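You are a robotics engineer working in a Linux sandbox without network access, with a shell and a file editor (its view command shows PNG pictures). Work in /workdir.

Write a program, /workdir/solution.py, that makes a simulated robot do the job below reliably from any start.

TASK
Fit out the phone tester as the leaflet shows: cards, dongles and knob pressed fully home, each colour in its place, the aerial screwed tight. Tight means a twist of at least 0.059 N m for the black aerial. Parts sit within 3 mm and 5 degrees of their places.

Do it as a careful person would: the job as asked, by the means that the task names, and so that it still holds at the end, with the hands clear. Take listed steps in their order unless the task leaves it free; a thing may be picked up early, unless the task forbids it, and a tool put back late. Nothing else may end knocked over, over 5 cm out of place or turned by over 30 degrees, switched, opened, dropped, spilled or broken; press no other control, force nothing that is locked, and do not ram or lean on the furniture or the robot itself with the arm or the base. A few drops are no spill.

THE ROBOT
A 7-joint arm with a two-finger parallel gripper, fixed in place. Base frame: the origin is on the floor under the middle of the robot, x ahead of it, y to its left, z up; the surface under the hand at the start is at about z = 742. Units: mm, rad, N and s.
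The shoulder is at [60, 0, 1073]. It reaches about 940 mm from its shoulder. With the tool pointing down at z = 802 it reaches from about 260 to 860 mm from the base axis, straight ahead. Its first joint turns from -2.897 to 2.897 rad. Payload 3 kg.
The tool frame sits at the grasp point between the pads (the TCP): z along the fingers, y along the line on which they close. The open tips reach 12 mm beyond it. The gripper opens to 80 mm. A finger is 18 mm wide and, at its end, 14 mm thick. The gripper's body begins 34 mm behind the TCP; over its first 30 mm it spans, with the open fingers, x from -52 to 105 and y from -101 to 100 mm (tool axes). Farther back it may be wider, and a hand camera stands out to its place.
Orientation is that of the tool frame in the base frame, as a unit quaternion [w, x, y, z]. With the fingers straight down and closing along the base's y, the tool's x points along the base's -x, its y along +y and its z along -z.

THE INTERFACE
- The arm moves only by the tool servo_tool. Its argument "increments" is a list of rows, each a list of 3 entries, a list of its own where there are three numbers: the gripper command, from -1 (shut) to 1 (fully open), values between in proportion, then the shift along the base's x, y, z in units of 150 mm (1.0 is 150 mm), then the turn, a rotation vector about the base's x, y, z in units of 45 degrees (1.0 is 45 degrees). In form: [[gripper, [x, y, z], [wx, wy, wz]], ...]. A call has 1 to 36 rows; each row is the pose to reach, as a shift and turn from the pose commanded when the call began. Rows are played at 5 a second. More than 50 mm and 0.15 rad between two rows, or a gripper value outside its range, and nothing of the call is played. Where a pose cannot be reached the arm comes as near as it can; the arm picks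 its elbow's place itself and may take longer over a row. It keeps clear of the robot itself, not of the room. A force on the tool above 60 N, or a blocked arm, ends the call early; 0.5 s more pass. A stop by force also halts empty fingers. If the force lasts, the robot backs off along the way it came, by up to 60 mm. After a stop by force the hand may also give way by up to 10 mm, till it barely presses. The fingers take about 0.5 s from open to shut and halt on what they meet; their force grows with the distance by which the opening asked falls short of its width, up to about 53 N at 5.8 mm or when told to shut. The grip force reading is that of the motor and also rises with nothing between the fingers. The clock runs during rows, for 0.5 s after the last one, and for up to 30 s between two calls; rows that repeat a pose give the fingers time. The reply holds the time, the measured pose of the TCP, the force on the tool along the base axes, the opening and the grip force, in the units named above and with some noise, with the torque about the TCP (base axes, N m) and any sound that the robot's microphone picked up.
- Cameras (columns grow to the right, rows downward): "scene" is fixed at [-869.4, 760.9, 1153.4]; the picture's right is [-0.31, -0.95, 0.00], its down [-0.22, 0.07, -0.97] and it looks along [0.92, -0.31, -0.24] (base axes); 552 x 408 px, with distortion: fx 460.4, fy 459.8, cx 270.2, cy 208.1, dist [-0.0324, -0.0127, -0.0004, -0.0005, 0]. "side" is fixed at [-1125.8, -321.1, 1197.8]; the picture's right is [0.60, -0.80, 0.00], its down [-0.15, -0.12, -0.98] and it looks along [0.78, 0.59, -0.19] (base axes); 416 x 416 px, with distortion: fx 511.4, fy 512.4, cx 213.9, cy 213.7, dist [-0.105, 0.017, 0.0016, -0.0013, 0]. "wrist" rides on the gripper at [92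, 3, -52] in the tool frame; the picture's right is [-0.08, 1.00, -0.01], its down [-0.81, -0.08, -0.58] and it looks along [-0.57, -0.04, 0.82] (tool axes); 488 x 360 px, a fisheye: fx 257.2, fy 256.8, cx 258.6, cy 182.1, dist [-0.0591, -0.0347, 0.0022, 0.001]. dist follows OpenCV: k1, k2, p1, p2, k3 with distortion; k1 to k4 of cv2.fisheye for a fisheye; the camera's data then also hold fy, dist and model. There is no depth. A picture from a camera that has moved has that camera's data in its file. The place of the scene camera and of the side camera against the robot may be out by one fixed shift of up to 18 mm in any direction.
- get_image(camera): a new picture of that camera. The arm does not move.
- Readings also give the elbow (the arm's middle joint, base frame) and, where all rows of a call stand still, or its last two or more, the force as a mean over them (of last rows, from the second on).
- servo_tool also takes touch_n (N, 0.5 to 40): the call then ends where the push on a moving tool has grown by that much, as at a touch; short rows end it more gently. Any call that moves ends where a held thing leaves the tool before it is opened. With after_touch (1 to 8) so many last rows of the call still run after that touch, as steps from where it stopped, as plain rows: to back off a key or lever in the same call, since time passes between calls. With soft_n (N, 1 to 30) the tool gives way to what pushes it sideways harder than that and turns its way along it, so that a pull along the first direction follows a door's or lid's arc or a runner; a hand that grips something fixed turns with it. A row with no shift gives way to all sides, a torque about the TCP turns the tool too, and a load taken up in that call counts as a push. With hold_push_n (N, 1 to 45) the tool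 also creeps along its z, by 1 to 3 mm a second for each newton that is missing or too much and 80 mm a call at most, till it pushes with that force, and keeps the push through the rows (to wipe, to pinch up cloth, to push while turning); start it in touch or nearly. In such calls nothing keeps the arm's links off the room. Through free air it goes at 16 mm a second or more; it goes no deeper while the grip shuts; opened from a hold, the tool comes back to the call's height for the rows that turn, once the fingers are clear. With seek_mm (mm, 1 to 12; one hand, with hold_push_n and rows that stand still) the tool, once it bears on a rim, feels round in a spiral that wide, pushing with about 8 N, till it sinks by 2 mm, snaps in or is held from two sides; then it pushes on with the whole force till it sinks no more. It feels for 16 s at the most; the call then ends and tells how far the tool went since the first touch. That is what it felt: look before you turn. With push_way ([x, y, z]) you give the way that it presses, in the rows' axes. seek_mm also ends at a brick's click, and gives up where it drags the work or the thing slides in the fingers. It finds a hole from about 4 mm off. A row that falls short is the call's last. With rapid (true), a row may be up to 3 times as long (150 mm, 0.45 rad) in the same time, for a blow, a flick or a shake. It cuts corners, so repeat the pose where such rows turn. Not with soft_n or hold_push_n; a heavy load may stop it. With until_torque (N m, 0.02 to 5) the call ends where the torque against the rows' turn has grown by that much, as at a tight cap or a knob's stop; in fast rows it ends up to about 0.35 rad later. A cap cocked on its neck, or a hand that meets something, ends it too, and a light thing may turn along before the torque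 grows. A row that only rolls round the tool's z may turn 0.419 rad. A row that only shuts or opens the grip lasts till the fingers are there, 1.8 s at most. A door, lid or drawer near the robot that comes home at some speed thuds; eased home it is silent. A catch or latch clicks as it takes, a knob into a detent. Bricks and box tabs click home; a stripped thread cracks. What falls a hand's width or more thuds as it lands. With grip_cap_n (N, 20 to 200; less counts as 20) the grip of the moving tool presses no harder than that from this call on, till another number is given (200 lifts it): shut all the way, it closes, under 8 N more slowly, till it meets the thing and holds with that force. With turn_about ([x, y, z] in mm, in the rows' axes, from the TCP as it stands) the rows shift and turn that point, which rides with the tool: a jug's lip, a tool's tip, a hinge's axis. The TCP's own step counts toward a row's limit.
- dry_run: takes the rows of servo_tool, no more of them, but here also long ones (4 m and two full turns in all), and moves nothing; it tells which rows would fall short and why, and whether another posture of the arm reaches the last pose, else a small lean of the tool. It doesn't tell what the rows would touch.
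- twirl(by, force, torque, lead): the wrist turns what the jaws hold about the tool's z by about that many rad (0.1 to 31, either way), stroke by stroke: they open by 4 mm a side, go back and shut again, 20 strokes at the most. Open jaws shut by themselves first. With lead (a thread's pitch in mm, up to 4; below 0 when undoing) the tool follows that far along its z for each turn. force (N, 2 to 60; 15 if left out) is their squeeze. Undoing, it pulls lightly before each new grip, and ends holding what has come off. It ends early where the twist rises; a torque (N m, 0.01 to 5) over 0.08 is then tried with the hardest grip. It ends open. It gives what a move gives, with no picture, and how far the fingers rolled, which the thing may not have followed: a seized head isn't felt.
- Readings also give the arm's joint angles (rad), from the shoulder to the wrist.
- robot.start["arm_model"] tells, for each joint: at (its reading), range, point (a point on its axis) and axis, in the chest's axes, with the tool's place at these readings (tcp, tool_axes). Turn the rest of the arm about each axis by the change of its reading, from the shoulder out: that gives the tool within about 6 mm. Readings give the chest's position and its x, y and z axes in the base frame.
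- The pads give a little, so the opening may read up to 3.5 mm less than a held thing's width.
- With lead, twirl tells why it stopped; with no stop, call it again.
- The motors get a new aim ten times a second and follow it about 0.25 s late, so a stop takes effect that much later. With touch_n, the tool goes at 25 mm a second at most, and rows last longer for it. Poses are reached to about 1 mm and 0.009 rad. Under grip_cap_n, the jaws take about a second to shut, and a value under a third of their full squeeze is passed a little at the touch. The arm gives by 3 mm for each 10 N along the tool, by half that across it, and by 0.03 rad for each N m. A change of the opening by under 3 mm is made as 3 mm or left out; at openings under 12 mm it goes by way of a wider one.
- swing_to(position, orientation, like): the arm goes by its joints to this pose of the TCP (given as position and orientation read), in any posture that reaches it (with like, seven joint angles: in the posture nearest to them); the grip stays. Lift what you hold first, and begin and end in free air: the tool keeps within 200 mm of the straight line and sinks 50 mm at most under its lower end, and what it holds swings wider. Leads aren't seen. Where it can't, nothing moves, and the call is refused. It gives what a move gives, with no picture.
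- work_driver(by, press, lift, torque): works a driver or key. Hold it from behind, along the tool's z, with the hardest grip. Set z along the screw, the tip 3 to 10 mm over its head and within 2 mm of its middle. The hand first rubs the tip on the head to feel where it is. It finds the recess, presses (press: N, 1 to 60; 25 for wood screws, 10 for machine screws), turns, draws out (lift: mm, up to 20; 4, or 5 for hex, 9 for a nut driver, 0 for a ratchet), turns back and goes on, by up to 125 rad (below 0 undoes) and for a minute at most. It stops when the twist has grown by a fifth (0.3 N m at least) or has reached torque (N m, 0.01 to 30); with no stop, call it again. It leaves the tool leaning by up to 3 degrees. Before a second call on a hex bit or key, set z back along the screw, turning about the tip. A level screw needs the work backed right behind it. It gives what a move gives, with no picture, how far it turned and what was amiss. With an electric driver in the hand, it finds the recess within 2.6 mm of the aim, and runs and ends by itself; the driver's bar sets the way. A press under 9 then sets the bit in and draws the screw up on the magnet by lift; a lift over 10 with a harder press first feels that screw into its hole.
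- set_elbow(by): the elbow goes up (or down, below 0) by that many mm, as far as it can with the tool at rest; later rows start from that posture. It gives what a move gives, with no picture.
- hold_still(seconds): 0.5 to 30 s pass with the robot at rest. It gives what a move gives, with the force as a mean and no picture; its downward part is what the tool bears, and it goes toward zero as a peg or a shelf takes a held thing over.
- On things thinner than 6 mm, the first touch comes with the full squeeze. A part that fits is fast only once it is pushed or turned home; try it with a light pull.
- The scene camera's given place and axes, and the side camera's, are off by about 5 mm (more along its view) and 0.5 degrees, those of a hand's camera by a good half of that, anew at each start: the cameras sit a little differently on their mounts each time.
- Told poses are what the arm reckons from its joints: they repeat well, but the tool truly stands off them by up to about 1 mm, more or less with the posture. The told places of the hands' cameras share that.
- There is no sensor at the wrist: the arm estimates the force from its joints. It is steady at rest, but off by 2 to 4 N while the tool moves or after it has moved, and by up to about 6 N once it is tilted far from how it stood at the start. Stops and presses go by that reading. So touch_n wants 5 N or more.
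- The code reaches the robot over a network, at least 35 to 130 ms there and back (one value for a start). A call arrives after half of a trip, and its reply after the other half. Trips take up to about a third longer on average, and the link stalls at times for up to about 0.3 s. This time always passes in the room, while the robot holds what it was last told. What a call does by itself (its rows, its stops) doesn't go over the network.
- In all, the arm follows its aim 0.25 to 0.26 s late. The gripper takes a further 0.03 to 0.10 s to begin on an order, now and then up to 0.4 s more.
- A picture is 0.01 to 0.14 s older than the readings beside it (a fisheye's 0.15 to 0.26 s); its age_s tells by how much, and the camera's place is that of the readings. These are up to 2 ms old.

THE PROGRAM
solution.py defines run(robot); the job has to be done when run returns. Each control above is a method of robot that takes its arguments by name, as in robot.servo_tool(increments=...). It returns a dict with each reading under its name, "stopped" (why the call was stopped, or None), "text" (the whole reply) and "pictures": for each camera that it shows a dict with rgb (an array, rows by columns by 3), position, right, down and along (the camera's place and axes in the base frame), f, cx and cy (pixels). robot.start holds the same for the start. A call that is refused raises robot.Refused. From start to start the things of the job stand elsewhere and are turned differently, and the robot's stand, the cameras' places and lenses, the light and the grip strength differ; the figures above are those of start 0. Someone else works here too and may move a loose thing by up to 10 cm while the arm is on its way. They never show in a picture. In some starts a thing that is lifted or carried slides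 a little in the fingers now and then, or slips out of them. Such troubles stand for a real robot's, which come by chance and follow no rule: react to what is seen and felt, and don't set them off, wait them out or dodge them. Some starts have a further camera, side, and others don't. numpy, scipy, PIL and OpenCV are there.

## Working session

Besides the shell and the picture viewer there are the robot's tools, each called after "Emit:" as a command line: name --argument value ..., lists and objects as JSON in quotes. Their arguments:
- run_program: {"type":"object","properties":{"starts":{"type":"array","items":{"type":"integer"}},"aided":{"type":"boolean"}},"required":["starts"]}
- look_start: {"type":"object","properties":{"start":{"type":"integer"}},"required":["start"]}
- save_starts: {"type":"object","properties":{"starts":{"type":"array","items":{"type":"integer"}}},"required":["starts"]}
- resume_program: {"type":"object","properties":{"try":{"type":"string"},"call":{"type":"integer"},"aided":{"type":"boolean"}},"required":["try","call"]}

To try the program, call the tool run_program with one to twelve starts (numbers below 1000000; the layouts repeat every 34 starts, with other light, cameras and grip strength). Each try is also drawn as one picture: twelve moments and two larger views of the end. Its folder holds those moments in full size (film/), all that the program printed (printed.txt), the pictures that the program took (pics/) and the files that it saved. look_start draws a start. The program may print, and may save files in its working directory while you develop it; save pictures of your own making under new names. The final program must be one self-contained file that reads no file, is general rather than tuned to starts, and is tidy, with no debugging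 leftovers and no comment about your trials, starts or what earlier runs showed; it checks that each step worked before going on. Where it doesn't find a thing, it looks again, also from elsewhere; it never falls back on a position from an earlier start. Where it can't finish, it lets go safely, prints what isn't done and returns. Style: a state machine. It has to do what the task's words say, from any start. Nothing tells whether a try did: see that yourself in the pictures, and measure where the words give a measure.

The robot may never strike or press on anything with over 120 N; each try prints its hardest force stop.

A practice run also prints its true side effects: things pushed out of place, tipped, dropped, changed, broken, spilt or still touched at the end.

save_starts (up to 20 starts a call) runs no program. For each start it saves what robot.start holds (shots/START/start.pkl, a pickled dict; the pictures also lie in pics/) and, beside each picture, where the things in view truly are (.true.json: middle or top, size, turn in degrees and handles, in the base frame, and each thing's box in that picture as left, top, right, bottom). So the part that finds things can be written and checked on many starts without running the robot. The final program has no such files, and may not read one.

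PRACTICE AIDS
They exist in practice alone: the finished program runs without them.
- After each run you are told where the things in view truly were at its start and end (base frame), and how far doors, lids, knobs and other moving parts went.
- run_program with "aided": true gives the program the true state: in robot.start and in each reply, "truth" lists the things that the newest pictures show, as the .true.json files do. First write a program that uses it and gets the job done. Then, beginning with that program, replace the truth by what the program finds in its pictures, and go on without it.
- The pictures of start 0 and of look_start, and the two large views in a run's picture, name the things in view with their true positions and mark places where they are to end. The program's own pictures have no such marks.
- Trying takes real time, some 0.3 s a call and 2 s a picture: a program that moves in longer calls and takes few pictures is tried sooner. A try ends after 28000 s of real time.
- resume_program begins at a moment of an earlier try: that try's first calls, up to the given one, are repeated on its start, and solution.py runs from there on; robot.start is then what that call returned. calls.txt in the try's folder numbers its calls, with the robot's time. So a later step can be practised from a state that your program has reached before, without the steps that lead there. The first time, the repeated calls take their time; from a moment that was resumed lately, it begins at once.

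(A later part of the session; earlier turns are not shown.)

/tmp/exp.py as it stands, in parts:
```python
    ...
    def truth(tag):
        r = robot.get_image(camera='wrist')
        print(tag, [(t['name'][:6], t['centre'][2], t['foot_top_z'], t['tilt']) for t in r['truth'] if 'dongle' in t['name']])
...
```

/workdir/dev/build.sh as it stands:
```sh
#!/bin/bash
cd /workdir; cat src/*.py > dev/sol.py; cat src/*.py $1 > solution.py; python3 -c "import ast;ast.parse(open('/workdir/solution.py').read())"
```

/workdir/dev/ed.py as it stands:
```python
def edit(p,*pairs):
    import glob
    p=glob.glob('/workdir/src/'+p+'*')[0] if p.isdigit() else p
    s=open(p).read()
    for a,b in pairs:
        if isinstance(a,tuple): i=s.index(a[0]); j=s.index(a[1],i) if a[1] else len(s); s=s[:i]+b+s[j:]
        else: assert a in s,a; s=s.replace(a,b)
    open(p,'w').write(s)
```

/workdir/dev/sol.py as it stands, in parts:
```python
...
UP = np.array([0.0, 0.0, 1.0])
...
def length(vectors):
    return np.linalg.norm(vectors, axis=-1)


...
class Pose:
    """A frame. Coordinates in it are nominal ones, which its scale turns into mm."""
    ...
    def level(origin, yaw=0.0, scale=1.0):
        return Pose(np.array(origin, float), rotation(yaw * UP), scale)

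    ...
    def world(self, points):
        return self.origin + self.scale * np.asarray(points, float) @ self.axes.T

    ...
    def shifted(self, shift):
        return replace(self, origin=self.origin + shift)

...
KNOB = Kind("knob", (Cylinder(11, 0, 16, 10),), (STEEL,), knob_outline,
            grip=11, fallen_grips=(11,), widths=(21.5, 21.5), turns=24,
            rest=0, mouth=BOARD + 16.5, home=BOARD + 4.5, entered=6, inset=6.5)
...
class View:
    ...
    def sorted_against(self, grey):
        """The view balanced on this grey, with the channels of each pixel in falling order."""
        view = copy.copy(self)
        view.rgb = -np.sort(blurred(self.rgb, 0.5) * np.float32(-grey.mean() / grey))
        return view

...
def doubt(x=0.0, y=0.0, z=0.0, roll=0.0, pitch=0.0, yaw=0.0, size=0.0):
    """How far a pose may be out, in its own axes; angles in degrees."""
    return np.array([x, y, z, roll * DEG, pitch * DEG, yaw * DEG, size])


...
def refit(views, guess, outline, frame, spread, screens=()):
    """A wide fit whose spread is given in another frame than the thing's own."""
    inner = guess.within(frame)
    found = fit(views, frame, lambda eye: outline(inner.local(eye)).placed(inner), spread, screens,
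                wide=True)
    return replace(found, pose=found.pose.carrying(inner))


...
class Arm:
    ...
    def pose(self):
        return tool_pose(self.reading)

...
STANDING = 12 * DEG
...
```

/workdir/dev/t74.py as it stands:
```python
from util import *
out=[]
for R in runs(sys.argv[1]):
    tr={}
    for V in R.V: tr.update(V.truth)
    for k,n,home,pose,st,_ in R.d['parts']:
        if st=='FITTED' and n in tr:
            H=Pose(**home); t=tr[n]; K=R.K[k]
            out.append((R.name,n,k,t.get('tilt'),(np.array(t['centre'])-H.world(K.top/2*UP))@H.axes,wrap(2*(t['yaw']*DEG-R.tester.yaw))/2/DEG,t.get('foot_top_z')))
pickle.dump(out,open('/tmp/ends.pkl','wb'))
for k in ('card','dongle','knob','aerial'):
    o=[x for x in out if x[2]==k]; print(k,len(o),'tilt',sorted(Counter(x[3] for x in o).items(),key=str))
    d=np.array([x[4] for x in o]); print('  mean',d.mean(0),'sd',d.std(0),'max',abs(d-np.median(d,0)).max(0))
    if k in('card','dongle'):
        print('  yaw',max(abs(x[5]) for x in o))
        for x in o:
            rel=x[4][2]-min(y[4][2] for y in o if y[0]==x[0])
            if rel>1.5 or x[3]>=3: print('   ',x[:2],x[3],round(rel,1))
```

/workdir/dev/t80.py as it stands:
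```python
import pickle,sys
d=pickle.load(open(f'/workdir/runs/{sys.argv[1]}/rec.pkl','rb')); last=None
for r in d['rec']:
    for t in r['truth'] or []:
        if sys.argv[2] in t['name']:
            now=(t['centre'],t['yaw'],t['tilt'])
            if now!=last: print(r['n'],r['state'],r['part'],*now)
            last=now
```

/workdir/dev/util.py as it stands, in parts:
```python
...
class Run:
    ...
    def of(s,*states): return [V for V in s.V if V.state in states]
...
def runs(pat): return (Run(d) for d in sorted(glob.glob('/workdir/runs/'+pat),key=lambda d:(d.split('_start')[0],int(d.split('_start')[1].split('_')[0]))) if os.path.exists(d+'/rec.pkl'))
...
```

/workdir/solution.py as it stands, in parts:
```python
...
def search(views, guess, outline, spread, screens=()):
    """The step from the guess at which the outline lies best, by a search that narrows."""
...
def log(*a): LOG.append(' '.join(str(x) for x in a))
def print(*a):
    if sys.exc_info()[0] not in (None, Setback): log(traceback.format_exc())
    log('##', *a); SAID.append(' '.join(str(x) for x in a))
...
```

Emit:
run_program --starts '[220,217,222,216,209,228,229,230]' --aided true

```text
start 220: the program ran to its end; ended at 611 s after 329 calls; force stops 0; side effects: none; picture: runs/041_start220/film.png
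truly, at the start (base frame, mm): green test card middle [459.0, 507.0, 765.0], turned 53.0 degrees; red test card middle [405.0, 436.0, 765.0], turned 53.0 degrees; black test card middle [486.0, 543.0, 765.0], turned -127.0 degrees; blue test card middle [433.0, 472.0, 765.0], turned 53.0 degrees; yellow dongle middle [728.0, 249.0, 768.0], turned 53.0 degrees; purple dongle middle [755.0, 285.0, 768.0], turned -127.0 degrees; white dongle middle [782.0, 321.0, 768.0], turned 53.0 degrees; orange dongle middle [701.0, 213.0, 768.0], turned -127.0 degrees; black aerial middle [553.0, 258.0, 780.0], turned -37.0 degrees; silver knob middle [516.0, 238.0, 745.0], turned 62.0 degrees
truly, at the end (base frame, mm): green test card middle [568.0, 460.0, 788.0], turned -37.0 degrees; red test card middle [596.0, 438.0, 788.0], turned -37.0 degrees; black test card middle [624.0, 417.0, 788.0], turned -37.0 degrees; blue test card middle [652.0, 396.0, 788.0], turned -37.0 degrees; yellow dongle middle [530.0, 409.0, 787.0], turned -37.0 degrees; purple dongle middle [558.0, 388.0, 787.0], turned 143.0 degrees; white dongle middle [587.0, 367.0, 787.0], turned -37.0 degrees; orange dongle middle [615.0, 346.0, 787.0], turned 143.0 degrees; black aerial middle [688.0, 376.0, 807.0], turned 49.0 degrees; silver knob middle [650.0, 324.0, 775.0], turned 17.0 degrees; tester leaflet middle [797.0, 596.0, 880.0], turned -55.0 degrees; duster middle [878.0, 165.0, 759.0], its own corners [[910.0, 154.0, 738.0], [906.0, 248.0, 739.0], [940.0, 206.0, 759.0], [838.0, 68.0, 738.0]], 19% lying open
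0 setbacks;  ['The tester is fitted out.']

start 217: the program ran to its end; ended at 598 s after 311 calls; force stops 0; side effects: none; picture: runs/041_start217/film.png
truly, at the start (base frame, mm): green test card middle [104.0, 721.0, 769.0], turned 36.0 degrees; red test card middle [67.0, 694.0, 769.0], turned 36.0 degrees; black test card middle [141.0, 748.0, 769.0], turned -144.0 degrees; blue test card middle [30.0, 666.0, 769.0], turned 36.0 degrees; yellow dongle middle [323.0, 423.0, 772.0], turned -144.0 degrees; orange dongle middle [286.0, 396.0, 772.0], turned -144.0 degrees; white dongle middle [361.0, 450.0, 772.0], turned 36.0 degrees; purple dongle middle [249.0, 368.0, 772.0], turned 36.0 degrees; black aerial middle [122.0, 455.0, 785.0], turned -54.0 degrees; silver knob middle [-21.0, 565.0, 749.0], turned 15.0 degrees; duster middle [407.0, 273.0, 762.0], its own corners [[435.0, 253.0, 742.0], [457.0, 345.0, 742.0], [478.0, 294.0, 762.0], [341.0, 191.0, 742.0]], 19% lying open; tester leaflet middle [469.0, 702.0, 883.0], turned -42.0 degrees
truly, at the end (base frame, mm): green test card middle [193.0, 645.0, 793.0], turned -54.0 degrees; red test card middle [215.0, 616.0, 792.0], turned -54.0 degrees; black test card middle [236.0, 587.0, 793.0], turned -54.0 degrees; blue test card middle [258.0, 558.0, 792.0], turned -54.0 degrees; yellow dongle middle [142.0, 607.0, 792.0], turned -53.0 degrees; orange dongle middle [163.0, 579.0, 792.0], turned 127.0 degrees; white dongle middle [184.0, 549.0, 792.0], turned -54.0 degrees; purple dongle middle [206.0, 520.0, 792.0], turned -54.0 degrees; black aerial middle [287.0, 528.0, 812.0], turned 125.0 degrees; silver knob middle [234.0, 488.0, 779.0], turned 2.0 degrees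; tester leaflet middle [469.0, 702.0, 883.0], turned -42.0 degrees; duster middle [407.0, 273.0, 762.0], its own corners [[435.0, 253.0, 742.0], [457.0, 345.0, 742.0], [478.0, 294.0, 762.0], [341.0, 191.0, 742.0]], 19% lying open
0 setbacks;  ['The tester is fitted out.']

start 222: the program ran to its end; ended at 693 s after 359 calls; force stops 0; side effects: none; picture: runs/041_start222/film.png
truly, at the start (base frame, mm): green test card middle [102.0, 715.0, 779.0], turned 95.0 degrees; red test card middle [106.0, 667.0, 779.0], turned 95.0 degrees; black test card middle [113.0, 573.0, 779.0], turned -85.0 degrees; blue test card middle [109.0, 621.0, 779.0], turned 95.0 degrees; yellow dongle middle [475.0, 697.0, 782.0], turned 95.0 degrees; orange dongle middle [471.0, 744.0, 782.0], turned 95.0 degrees; white dongle middle [482.0, 602.0, 782.0], turned 95.0 degrees; purple dongle middle [478.0, 650.0, 782.0], turned 95.0 degrees; black aerial middle [341.0, 542.0, 795.0], turned 5.0 degrees; silver knob middle [404.0, 528.0, 758.0], turned -151.0 degrees
truly, at the end (base frame, mm): green test card middle [215.0, 704.0, 803.0], turned 5.0 degrees; red test card middle [252.0, 707.0, 803.0], turned 5.0 degrees; black test card middle [289.0, 710.0, 803.0], turned 5.0 degrees; blue test card middle [326.0, 713.0, 803.0], turned 5.0 degrees; yellow dongle middle [220.0, 638.0, 803.0], turned 5.0 degrees; orange dongle middle [257.0, 641.0, 803.0], turned -176.0 degrees; white dongle middle [294.0, 644.0, 803.0], turned 4.0 degrees; purple dongle middle [331.0, 647.0, 803.0], turned 5.0 degrees; black aerial middle [369.0, 722.0, 823.0], turned 66.0 degrees; silver knob middle [374.0, 654.0, 789.0], turned -64.0 degrees; tester leaflet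 middle [336.0, 904.0, 893.0], turned 1.0 degrees; duster middle [646.0, 688.0, 771.0], its own corners [[678.0, 701.0, 751.0], [612.0, 768.0, 751.0], [666.0, 760.0, 771.0], [681.0, 588.0, 751.0]], 19% lying open
1 setbacks;  ['The tester is fitted out.']

start 216: the program ran to its end; ended at 674 s after 360 calls; force stops 0; side effects: none; picture: runs/041_start216/film.png
truly, at the start (base frame, mm): green test card middle [533.0, -73.0, 763.0], turned 15.0 degrees; red test card middle [623.0, -50.0, 763.0], turned 15.0 degrees; black test card middle [668.0, -38.0, 763.0], turned -165.0 degrees; blue test card middle [579.0, -61.0, 763.0], turned 15.0 degrees; yellow dongle middle [718.0, -407.0, 765.0], turned 15.0 degrees; orange dongle middle [763.0, -395.0, 765.0], turned 15.0 degrees; white dongle middle [627.0, -431.0, 765.0], turned 15.0 degrees; purple dongle middle [673.0, -419.0, 765.0], turned 15.0 degrees; black aerial middle [542.0, -304.0, 778.0], turned -75.0 degrees; silver knob middle [756.0, -356.0, 742.0], turned -103.0 degrees
truly, at the end (base frame, mm): green test card middle [679.0, -151.0, 786.0], turned -75.0 degrees; red test card middle [688.0, -187.0, 786.0], turned -75.0 degrees; black test card middle [697.0, -223.0, 786.0], turned -75.0 degrees; blue test card middle [707.0, -258.0, 787.0], turned -75.0 degrees; yellow dongle middle [616.0, -168.0, 786.0], turned 105.0 degrees; orange dongle middle [625.0, -204.0, 786.0], turned 104.0 degrees; white dongle middle [635.0, -239.0, 786.0], turned 105.0 degrees; purple dongle middle [644.0, -274.0, 786.0], turned 104.0 degrees; black aerial middle [723.0, -297.0, 806.0], turned -21.0 degrees; silver knob middle [658.0, -315.0, 773.0], turned 53.0 degrees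; tester leaflet middle [914.0, -186.0, 862.0], turned -96.0 degrees; duster middle [740.0, -578.0, 755.0], its own corners [[758.0, -607.0, 735.0], [813.0, -529.0, 735.0], [814.0, -584.0, 755.0], [649.0, -630.0, 735.0]], 19% lying open
1 setbacks;  ['The tester is fitted out.']

start 209: the program ran to its end; ended at 642 s after 345 calls; force stops 0; side effects: none; picture: runs/041_start209/film.png
truly, at the start (base frame, mm): green test card middle [239.0, 549.0, 760.0], turned 78.0 degrees; red test card middle [219.0, 458.0, 760.0], turned 78.0 degrees; black test card middle [248.0, 595.0, 760.0], turned -102.0 degrees; blue test card middle [229.0, 504.0, 760.0], turned 78.0 degrees; yellow dongle middle [591.0, 426.0, 762.0], turned 78.0 degrees; orange dongle middle [601.0, 472.0, 762.0], turned 78.0 degrees; white dongle middle [581.0, 381.0, 762.0], turned 78.0 degrees; purple dongle middle [610.0, 518.0, 762.0], turned 78.0 degrees; black aerial middle [429.0, 362.0, 775.0], turned -12.0 degrees; silver knob middle [362.0, 350.0, 739.0], turned 92.0 degrees
truly, at the end (base frame, mm): green test card middle [354.0, 553.0, 783.0], turned -12.0 degrees; red test card middle [391.0, 545.0, 783.0], turned -12.0 degrees; black test card middle [426.0, 537.0, 784.0], turned -12.0 degrees; blue test card middle [462.0, 530.0, 783.0], turned -12.0 degrees; yellow dongle middle [341.0, 489.0, 783.0], turned -12.0 degrees; orange dongle middle [377.0, 482.0, 783.0], turned -12.0 degrees; white dongle middle [413.0, 474.0, 783.0], turned -12.0 degrees; purple dongle middle [449.0, 466.0, 783.0], turned -12.0 degrees; black aerial middle [505.0, 527.0, 803.0], turned 75.0 degrees; silver knob middle [491.0, 461.0, 770.0], turned -178.0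 degrees; tester leaflet middle [515.0, 781.0, 863.0], turned -5.0 degrees; duster middle [762.0, 415.0, 752.0], its own corners [[797.0, 418.0, 731.0], [752.0, 502.0, 732.0], [802.0, 478.0, 752.0], [768.0, 310.0, 731.0]], 19% lying open
0 setbacks;  ['The tester is fitted out.']

start 228: the program ran to its end; ended at 579 s after 322 calls; force stops 0; side effects: none; picture: runs/041_start228/film.png
truly, at the start (base frame, mm): green test card middle [55.0, 566.0, 771.0], turned -86.0 degrees; red test card middle [49.0, 660.0, 771.0], turned 94.0 degrees; black test card middle [58.0, 517.0, 771.0], turned -86.0 degrees; blue test card middle [52.0, 612.0, 771.0], turned -86.0 degrees; yellow dongle middle [424.0, 588.0, 774.0], turned 94.0 degrees; purple dongle middle [419.0, 683.0, 774.0], turned 94.0 degrees; white dongle middle [422.0, 636.0, 774.0], turned -86.0 degrees; orange dongle middle [427.0, 541.0, 774.0], turned -86.0 degrees; black aerial middle [282.0, 474.0, 787.0], turned -2.0 degrees; silver knob middle [287.0, 531.0, 750.0], turned 27.0 degrees
truly, at the end (base frame, mm): green test card middle [162.0, 647.0, 795.0], turned 4.0 degrees; red test card middle [199.0, 649.0, 795.0], turned 4.0 degrees; black test card middle [236.0, 652.0, 795.0], turned 4.0 degrees; blue test card middle [273.0, 654.0, 795.0], turned 4.0 degrees; yellow dongle middle [166.0, 581.0, 795.0], turned 4.0 degrees; purple dongle middle [203.0, 584.0, 795.0], turned 4.0 degrees; white dongle middle [240.0, 586.0, 795.0], turned -177.0 degrees; orange dongle middle [277.0, 588.0, 795.0], turned -177.0 degrees; black aerial middle [316.0, 663.0, 815.0], turned -129.0 degrees; silver knob middle [320.0, 595.0, 781.0], turned 77.0 degrees; tester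 leaflet middle [182.0, 872.0, 865.0], turned -4.0 degrees; duster middle [593.0, 624.0, 763.0], its own corners [[625.0, 636.0, 743.0], [560.0, 705.0, 743.0], [614.0, 695.0, 763.0], [626.0, 524.0, 743.0]], 19% lying open
0 setbacks;  ['The tester is fitted out.']

start 229: the program ran to its end; ended at 682 s after 355 calls; force stops 0; side effects: none; picture: runs/041_start229/film.png
truly, at the start (base frame, mm): green test card middle [132.0, 580.0, 771.0], turned 90.0 degrees; red test card middle [132.0, 534.0, 771.0], turned 90.0 degrees; black test card middle [133.0, 626.0, 771.0], turned -90.0 degrees; blue test card middle [132.0, 489.0, 771.0], turned 90.0 degrees; yellow dongle middle [502.0, 578.0, 773.0], turned 90.0 degrees; orange dongle middle [502.0, 486.0, 773.0], turned -90.0 degrees; white dongle middle [503.0, 624.0, 773.0], turned 90.0 degrees; purple dongle middle [502.0, 532.0, 773.0], turned -90.0 degrees; black aerial middle [356.0, 436.0, 786.0], turned 0.0 degrees; silver knob middle [444.0, 476.0, 750.0], turned 154.0 degrees
truly, at the end (base frame, mm): green test card middle [247.0, 608.0, 794.0], turned 0.0 degrees; red test card middle [283.0, 607.0, 794.0], turned 0.0 degrees; black test card middle [318.0, 606.0, 794.0], turned 0.0 degrees; blue test card middle [355.0, 606.0, 794.0], turned 0.0 degrees; yellow dongle middle [246.0, 543.0, 793.0], turned 0.0 degrees; orange dongle middle [282.0, 543.0, 793.0], turned 179.0 degrees; white dongle middle [318.0, 543.0, 793.0], turned -1.0 degrees; purple dongle middle [354.0, 543.0, 793.0], turned 180.0 degrees; black aerial middle [396.0, 612.0, 813.0], turned 118.0 degrees; silver knob middle [396.0, 546.0, 780.0], turned 170.0 degrees; tester leaflet middle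 [330.0, 844.0, 868.0], turned -5.0 degrees; duster middle [673.0, 555.0, 763.0], its own corners [[706.0, 566.0, 743.0], [645.0, 638.0, 743.0], [698.0, 625.0, 763.0], [699.0, 453.0, 743.0]], 19% lying open
0 setbacks;  ['The tester is fitted out.']

start 230: the program ran to its end; ended at 628 s after 334 calls; force stops 0; side effects: none; picture: runs/041_start230/film.png
truly, at the start (base frame, mm): green test card middle [254.0, 504.0, 770.0], turned -103.0 degrees; red test card middle [244.0, 462.0, 770.0], turned 77.0 degrees; black test card middle [273.0, 589.0, 770.0], turned -103.0 degrees; blue test card middle [264.0, 547.0, 770.0], turned -103.0 degrees; yellow dongle middle [604.0, 378.0, 772.0], turned 77.0 degrees; purple dongle middle [634.0, 504.0, 772.0], turned 77.0 degrees; white dongle middle [624.0, 462.0, 772.0], turned -103.0 degrees; orange dongle middle [614.0, 420.0, 772.0], turned -103.0 degrees; black aerial middle [450.0, 358.0, 784.0], turned -13.0 degrees; silver knob middle [427.0, 400.0, 751.0], turned 126.0 degrees
truly, at the end (base frame, mm): green test card middle [385.0, 546.0, 792.0], turned -13.0 degrees; red test card middle [419.0, 538.0, 791.0], turned -13.0 degrees; black test card middle [451.0, 530.0, 792.0], turned -13.0 degrees; blue test card middle [484.0, 523.0, 791.0], turned -13.0 degrees; yellow dongle middle [372.0, 487.0, 791.0], turned -13.0 degrees; purple dongle middle [405.0, 480.0, 791.0], turned -13.0 degrees; white dongle middle [437.0, 472.0, 791.0], turned 167.0 degrees; orange dongle middle [470.0, 464.0, 791.0], turned 167.0 degrees; black aerial middle [524.0, 519.0, 810.0], turned -34.0 degrees; silver knob middle [509.0, 459.0, 779.0], turned -160.0 degrees; tester leaflet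 middle [587.0, 697.0, 884.0], turned 0.0 degrees; duster middle [785.0, 403.0, 764.0], its own corners [[819.0, 406.0, 744.0], [777.0, 490.0, 744.0], [826.0, 466.0, 764.0], [788.0, 298.0, 744.0]], 19% lying open
0 setbacks;  ['The tester is fitted out.']
```

```bash
cd /workdir && dev/build.sh && cd dev && python3 t74.py '041*' && python3 - <<'E'
import re,glob,numpy as np
ft=lambda l:np.array(re.search(r'foot\[([^\]]*)',l)[1].split(),float)[2]
F=lambda l:np.array(re.search(r' F \[([^\]]*)',l)[1].split(),float)[2]
for kind in ('card','dongle','knob'):
    rows=[]
    for f in sorted(glob.glob('/workdir/runs/041*/log.txt')):
        L=[l for l in open(f) if ' INSERT ' in l and kind in l]
        for i,l in enumerate(L):
            if 'snap' in l:
                j=i
                while 'touch_n' in L[j+1]: j+=1
                rows.append((f[-11:-8],l.split()[0],ft(L[i]),ft(L[j]),F(L[i-1]),F(L[i]),F(L[j]),j-i,ft(L[j-1])-ft(L[j])))
    a=np.array([r[2:] for r in rows]); print(kind,len(a),'sank after snap: mean %.2f max %.2f; end force max %.0f; steps %.1f'%((a[:,0]-a[:,1]).mean(),(a[:,0]-a[:,1]).max(),a[:,4].max(),a[:,5].mean()))
    for r in rows:
        if r[-1]>.7: print('   last step still sank',*r[:-1],round(r[-1],1))
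E
grep -h "##" ../runs/041*/log.txt | grep -v fitted
```

```text
card 32 tilt [(0, 23), (1, 6), (2, 3)]
  mean [-0.04  0.06  0.12] sd [0.47 0.79 0.63] max [1.28 1.94 1.35]
  yaw 0.5460936149310379
dongle 32 tilt [(0, 27), (1, 5)]
  mean [ 0.13  0.06 -0.37] sd [0.38 0.7  0.49] max [0.88 2.36 1.09]
  yaw 0.6175411823436772
knob 8 tilt [(0, 8)]
  mean [-0.21 -0.11 -0.37] sd [0.96 0.43 0.55] max [1.99 0.94 1.1 ]
aerial 8 tilt [(0, 8)]
  mean [-0.46 -0.11  0.39] sd [1.07 0.41 0.63] max [2.89 0.83 1.1 ]
card 32 sank after snap: mean 0.32 max 1.30; end force max 34; steps 2.4
dongle 32 sank after snap: mean 0.20 max 1.20; end force max 37; steps 2.3
knob 8 sank after snap: mean 0.09 max 0.70; end force max 43; steps 1.0
   last step still sank 216 306 -4.3 -4.3 40.8 42.6 42.6 0 0.9
   last step still sank 217 256 -0.6 -1.3 16.7 20.5 22.6 1 0.7
   last step still sank 228 270 -5.7 -5.7 24.8 24.1 24.1 0 5.4
## INSERT knob: it did not go in
## PICK knob: the jaws did not close on it
```

```bash
cd /workdir && for s in 216 222; do echo == $s; grep -h "knob" runs/041_start$s/log.txt | grep -v " FIND " | sed 's/q7 [^ ]* el [-0-9]*//; s/stopped in row//; s/the force on the tool changed by as much as was asked/TOUCH/' | cut -c1-190 | head -34; (cd dev; python3 t80.py 041_start$s knob); done
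```

```text
== 216
#> plan knob pitch -20 w 22  home cpu 2
256 PICK knob servo  t 403.0 [ 31.7 -34.7 105.7]  F [-0.5 -0.3 -1. ] w 52.0   
258 PICK knob servo  t 407.6 [138.1  52.7  56.6]  F [-0.5 -0.2  0.6] w 52.0   
259 PICK knob get_i
260 PICK knob servo  t 409.1 [138.1  52.7  56.7]  F [-0.7 -0.1  1. ] w 34.2   
261 PICK knob servo touch_n t 411.7 [136.1  51.2  21.3]  F [-1.  -0.5 -0. ] w 34.2   
262 PICK knob servo  t 412.9 [137.4  51.9  21.4]  F [-1.1 -0.  -0.3] w 34.2   
263 PICK knob servo  t 414.2 [137.4  51.9  21.4]  F [-1.3 -0.  -0.4] w 34.2   
264 PICK knob servo  t 415.4 [137.1  52.   22.4]  F [-1.  -0.1 -0.5] w 21.1   
265 PICK knob servo  t 417.3 [136.5  51.5  56.1] foot[63.8 83.3  3.3] F [-0.8  0.2 -0.4] w 21.1   
267 CARRY knob servo  t 423.9 [ 79.8 -30.   85.6] foot[ 0.7  0.6 32.8] F [-0.9 -1.5 -1.4] w 21.1   
268 CARRY knob get_i
269 INSERT knob servo touch_n t 425.7 [ 78.7 -30.5  72.8] foot[-0.4  0.  20. ] F [-0.8 -1.  -0.4] w 21.1   
270 INSERT knob servo  t 427.0 [ 78.7 -30.5  72.9] foot[-0.4  0.  20.1] F [-0.9 -1.  -0.3] w 21.1   
271 INSERT knob servo  t 428.2 [ 78.7 -30.5  72.9] foot[-0.4  0.  20.1] F [-0.9 -1.  -0.3] w 21.1   
272 INSERT knob servo touch_n t 431.1 [ 79.5 -30.7  62.2] foot[ 0.4 -0.3  9.4] F [-1.2 -1.5  0.4] w 21.1   11: TOUCH 
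273 INSERT knob servo touch_n t 432.4 [ 79.5 -30.7  62.2] foot[ 0.4 -0.2  9.4] F [-2.4 -2.5  4. ] w 21.1   
274 INSERT knob servo touch_n t 433.7 [ 79.6 -30.7  62.2] foot[ 0.5 -0.2  9.4] F [-3.8 -4.1  8.2] w 21.1   
275 INSERT knob servo touch_n t 434.9 [ 79.5 -30.6  62.2] foot[ 0.4 -0.2  9.4] F [-3.3 -5.3 11.8] w 21.1   
276 INSERT knob servo touch_n t 436.1 [ 79.6 -30.8  62.2] foot[ 0.5 -0.2  9.4] F [-3.4 -4.2 14.9] w 21.1   
277 INSERT knob servo  t 437.6 [ 79.5 -30.6  62.2] foot[ 0.4 -0.2  9.4] F [-1.2 -1.1 -0.1] w 21.1   
278 INSERT knob servo hold_push_n,seek_mm,push_way t 454.9 [ 84.8 -34.3  60.9] foot[ 5.8 -3.7  8. ] F [-0.5 -1.2  6.6] w 21.1   {'the tool went since the first touch': [-2.1, -5.9, -1.2]}
## INSERT knob: it did not go in
279 RECOVER knob servo  t 456.9 [ 84.1 -37.2  91.4] foot[ 5.1 -6.7 38.6] F [-0.6 -1.  -0.4] w 21.1   
281 CARRY knob servo  t 458.8 [ 78.1 -30.2  85.4] foot[-1.   0.4 32.6] F [-1.2 -0.9 -1.1] w 21.1   
282 CARRY knob get_i
283 INSERT knob servo touch_n t 460.6 [ 79.6 -30.2  73.2] foot[ 0.5  0.4 20.4] F [-1.2 -0.6 -1.1] w 21.1   
284 INSERT knob servo  t 461.8 [ 79.6 -30.2  73.2] foot[ 0.5  0.4 20.4] F [-1.1 -0.6 -1.2] w 21.1   
285 INSERT knob servo  t 463.1 [ 78.5 -31.1  73.2] foot[-0.5 -0.7 20.4] F [-1.2 -0.3 -1.5] w 21.1   
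286 INSERT knob servo touch_n t 466.0 [ 78.1 -30.6  59.5] foot[-0.9 -0.1  6.7] F [-3.9 -1.1 -1. ] w 21.1   11: TOUCH 
287 INSERT knob servo touch_n t 467.3 [ 78.1 -30.8  58.6] foot[-0.8 -0.3  5.8] F [-2.9 -1.2 -0.7] w 21.1   
288 INSERT knob servo  t 468.5 [ 78.2 -30.8  58.7] foot[-0.8 -0.3  5.9] F [-4.  -0.6 -1.3] w 21.1   
289 INSERT knob servo touch_n t 469.7 [ 78.1 -30.7  57.4] foot[-0.9 -0.1  4.6] F [-3.5 -0.8 -0.4] w 21.1   
290 INSERT knob servo touch_n t 471.0 [ 77.9 -30.5  55.2] foot[-1.1  0.   2.4] F [-2.4  0.2 -1.4] w 21.1   
1 LOCATE None [756.0, -356.0, 742.0] -103.0 0
268 CARRY knob [660.0, -317.0, 806.0] 62.0 1
282 CARRY knob [659.0, -315.0, 807.0] 59.0 4
313 PICK aerial [658.0, -315.0, 773.0] 53.0 0
== 222
#> plan knob pitch 0 w 22  home cpu 5
253 PICK knob servo  t 402.9 [ 33.  -35.3 105.9]  F [ 1.2 -0.7  0.2] w 52.3   
255 PICK knob servo  t 405.4 [  96.1 -160.2   52.7]  F [ 1.3  0.7 -0.9] w 52.3   
256 PICK knob get_i
257 PICK knob servo  t 406.7 [  96.  -160.2   52.7]  F [ 1.2  0.6 -0.7] w 34.3   
258 PICK knob servo touch_n t 409.0 [  95.8 -159.4   18.1]  F [ 0.8  0.3 -0.2] w 34.3   
259 PICK knob servo  t 410.2 [  95.7 -159.5   18.4]  F [ 0.9 -0.1 -0.1] w 34.3   
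260 PICK knob servo  t 411.4 [  96.5 -159.3   17. ]  F [ 0.7  0.  -0.1] w 34.3   
261 PICK knob servo  t 412.5 [  96.4 -159.3   17. ]  F [ 0.6  0.3 -0.1] w 0.0   
## PICK knob: the jaws did not close on it
262 RECOVER knob servo  t 413.7 [  96.4 -159.3   17. ]  F [ 0.6  0.3 -0.1] w 12.0   
263 RECOVER knob servo  t 415.6 [  96.2 -159.1   52.7]  F [ 1.3  0.2 -0.6] w 12.0   
#> found knob [ 156.4 -192.7    7.6] tilt 0 true (array([-0.5,  0.2, -0.8]), 0) [1.41]
#> plan knob pitch 0 w 22  home cpu 6
283 PICK knob servo  t 475.0 [ 160.1 -180.7  119.1]  F [0.3 2.  1. ] w 52.1   
285 PICK knob servo  t 479.2 [ 161.9 -199.    52.5]  F [1.  0.9 1.2] w 52.1   
286 PICK knob get_i
287 PICK knob servo  t 480.5 [ 161.8 -199.1   52.5]  F [1.  1.1 1.3] w 34.1   
288 PICK knob servo touch_n t 483.0 [ 161.4 -200.    17.5]  F [ 0.3  0.8 -0.2] w 34.1   
289 PICK knob servo  t 484.2 [ 161.4 -200.    17.6]  F [ 0.4  0.7 -0. ] w 21.1   
290 PICK knob servo  t 485.9 [ 160.9 -199.9   52.1] foot[  84.4 -168.8    2.4] F [-0.6  1.1  0.1] w 21.1   
292 CARRY knob servo  t 489.6 [ 76.4 -31.   82.6] foot[-0.   0.  32.9] F [1.  0.6 0.8] w 21.1   
293 CARRY knob get_i
294 INSERT knob servo touch_n t 491.3 [ 76.6 -30.8  69.5] foot[ 0.1  0.2 19.8] F [0.4 0.3 1.3] w 21.1   
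295 INSERT knob servo  t 492.5 [ 76.8 -30.9  70.3] foot[ 0.1  0.2 20.6] F [ 1.6 -0.1  0.5] w 21.1   
296 INSERT knob servo  t 493.6 [ 76.7 -30.8  70.2] foot[ 0.2  0.2 20.5] F [0.9 0.2 0.4] w 21.1   
297 INSERT knob servo touch_n t 497.4 [ 77.1 -31.2  50. ] foot[ 0.6 -0.2  0.3] F [0.8 1.1 0.6] w 21.1   16: TOUCH 
298 INSERT knob servo touch_n t 498.5 [ 77.1 -31.2  50. ] foot[ 0.6 -0.2  0.3] F [1.8 0.6 3.5] w 21.1   
299 INSERT knob servo touch_n t 499.7 [ 77.2 -30.8  49.9] foot[0.7 0.2 0.2] F [ 1.1 -0.2  6.9] w 21.1   
300 INSERT knob servo touch_n t 500.8 [ 77.2 -30.7  49.9] foot[0.7 0.3 0.2] F [-0.1 -2.8 10.8] w 21.1   
301 INSERT knob servo touch_n t 502.0 [ 77.2 -30.7  49.8] foot[0.7 0.3 0.1] F [-0.3 -1.5 13.7] w 21.1   
302 INSERT knob servo touch_n t 503.2 [ 77.3 -30.7  49.8] foot[0.8 0.3 0.1] F [-1.2 -3.3 17.3] w 21.1   
303 INSERT knob servo touch_n t 504.3 [ 77.4 -30.8  49.7] foot[0.8 0.3 0. ] F [-0.2 -3.8 20.5] w 21.1   
304 INSERT knob servo touch_n t 505.5 [ 77.4 -30.8  49.7] foot[0.8 0.4 0. ] F [-0.5 -2.7 23.1] w 21.1   
1 LOCATE None [404.0, 528.0, 758.0] -151.0 0
256 PICK knob [472.0, 493.0, 758.0] -151.0 0
293 CARRY knob [373.0, 654.0, 823.0] -65.0 0
313 PICK aerial [374.0, 654.0, 789.0] -64.0 0
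```

```bash
cd /workdir/dev && cat > t81.py <<'E'
from util import *
rows=[]
for pat in ('03[1-5]*','041*'):
  for R in runs(pat):
    for V in R.of('PICK'):
        if V.kind is KNOB and V.pose.tilt<=STANDING and 'knob' in V.truth:
            f=refit([V.sorted_against(V.paints[0])],V.pose,KNOB.outline,Pose.level(V.pose.world(17*UP)),doubt(1.5,1.5),V.bodies)
            off=length((np.array(V.truth['knob']['centre'])-V.pose.origin)[:2])
            # the same test where there is no knob
            g=[]
            for sh in ((40,0,0),(-40,0,0),(0,40,0),(0,-40,0)):
                P=V.pose.shifted(np.array(sh)); h=refit([V.sorted_against(V.paints[0])],P,KNOB.outline,Pose.level(P.world(17*UP)),doubt(1.5,1.5),V.bodies)
                if h.visible>=12: g.append(h.support*(length(h.pose.origin-P.origin)<3.5))
            rows.append((R.name,off,f.visible,f.support,length(f.pose.origin-V.pose.origin),g))
pickle.dump(rows,open('/tmp/t81.pkl','wb'))
ok=[r for r in rows if r[1]<4]
print(len(ok),'visible',sorted(Counter(r[2] for r in ok).items()))
print('support',np.sort([r[3] for r in ok])[:14],'shift',np.sort([r[4] for r in ok])[-5:])
print('moved',[(r[0],round(r[1]),r[2],round(r[3],2),round(r[4],1)) for r in rows if r[1]>=4])
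print('empty spots',np.percentile([x for r in rows for x in r[5]],[25,50,75,90,97]))
E
timeout 560 python3 t81.py
```

```text
69 visible [(0, 1), (4, 1), (9, 2), (10, 1), (11, 1), (18, 2), (19, 5), (20, 38), (21, 18)]
support [0.   0.2  0.47 0.47 0.47 0.55 0.55 0.55 0.57 0.6  0.6  0.6  0.62 0.65] shift [2.16 2.2  2.5  2.57 4.88]
moved [('041_start222', 77, 20, np.float64(0.0), np.float64(1.1))]
empty spots [0.   0.   0.   0.05 0.15]
```

```bash
cd /workdir/dev && python3 -c "
from ed import edit
edit('70',('found.visible > 20 and','found.visible > 8 and'))" && cd .. && dev/build.sh && cp solution.py dev/solution_042.py && grep -c "dev recorder" solution.py; awk 'length>108' solution.py | wc -l
```

```text
0
0
```

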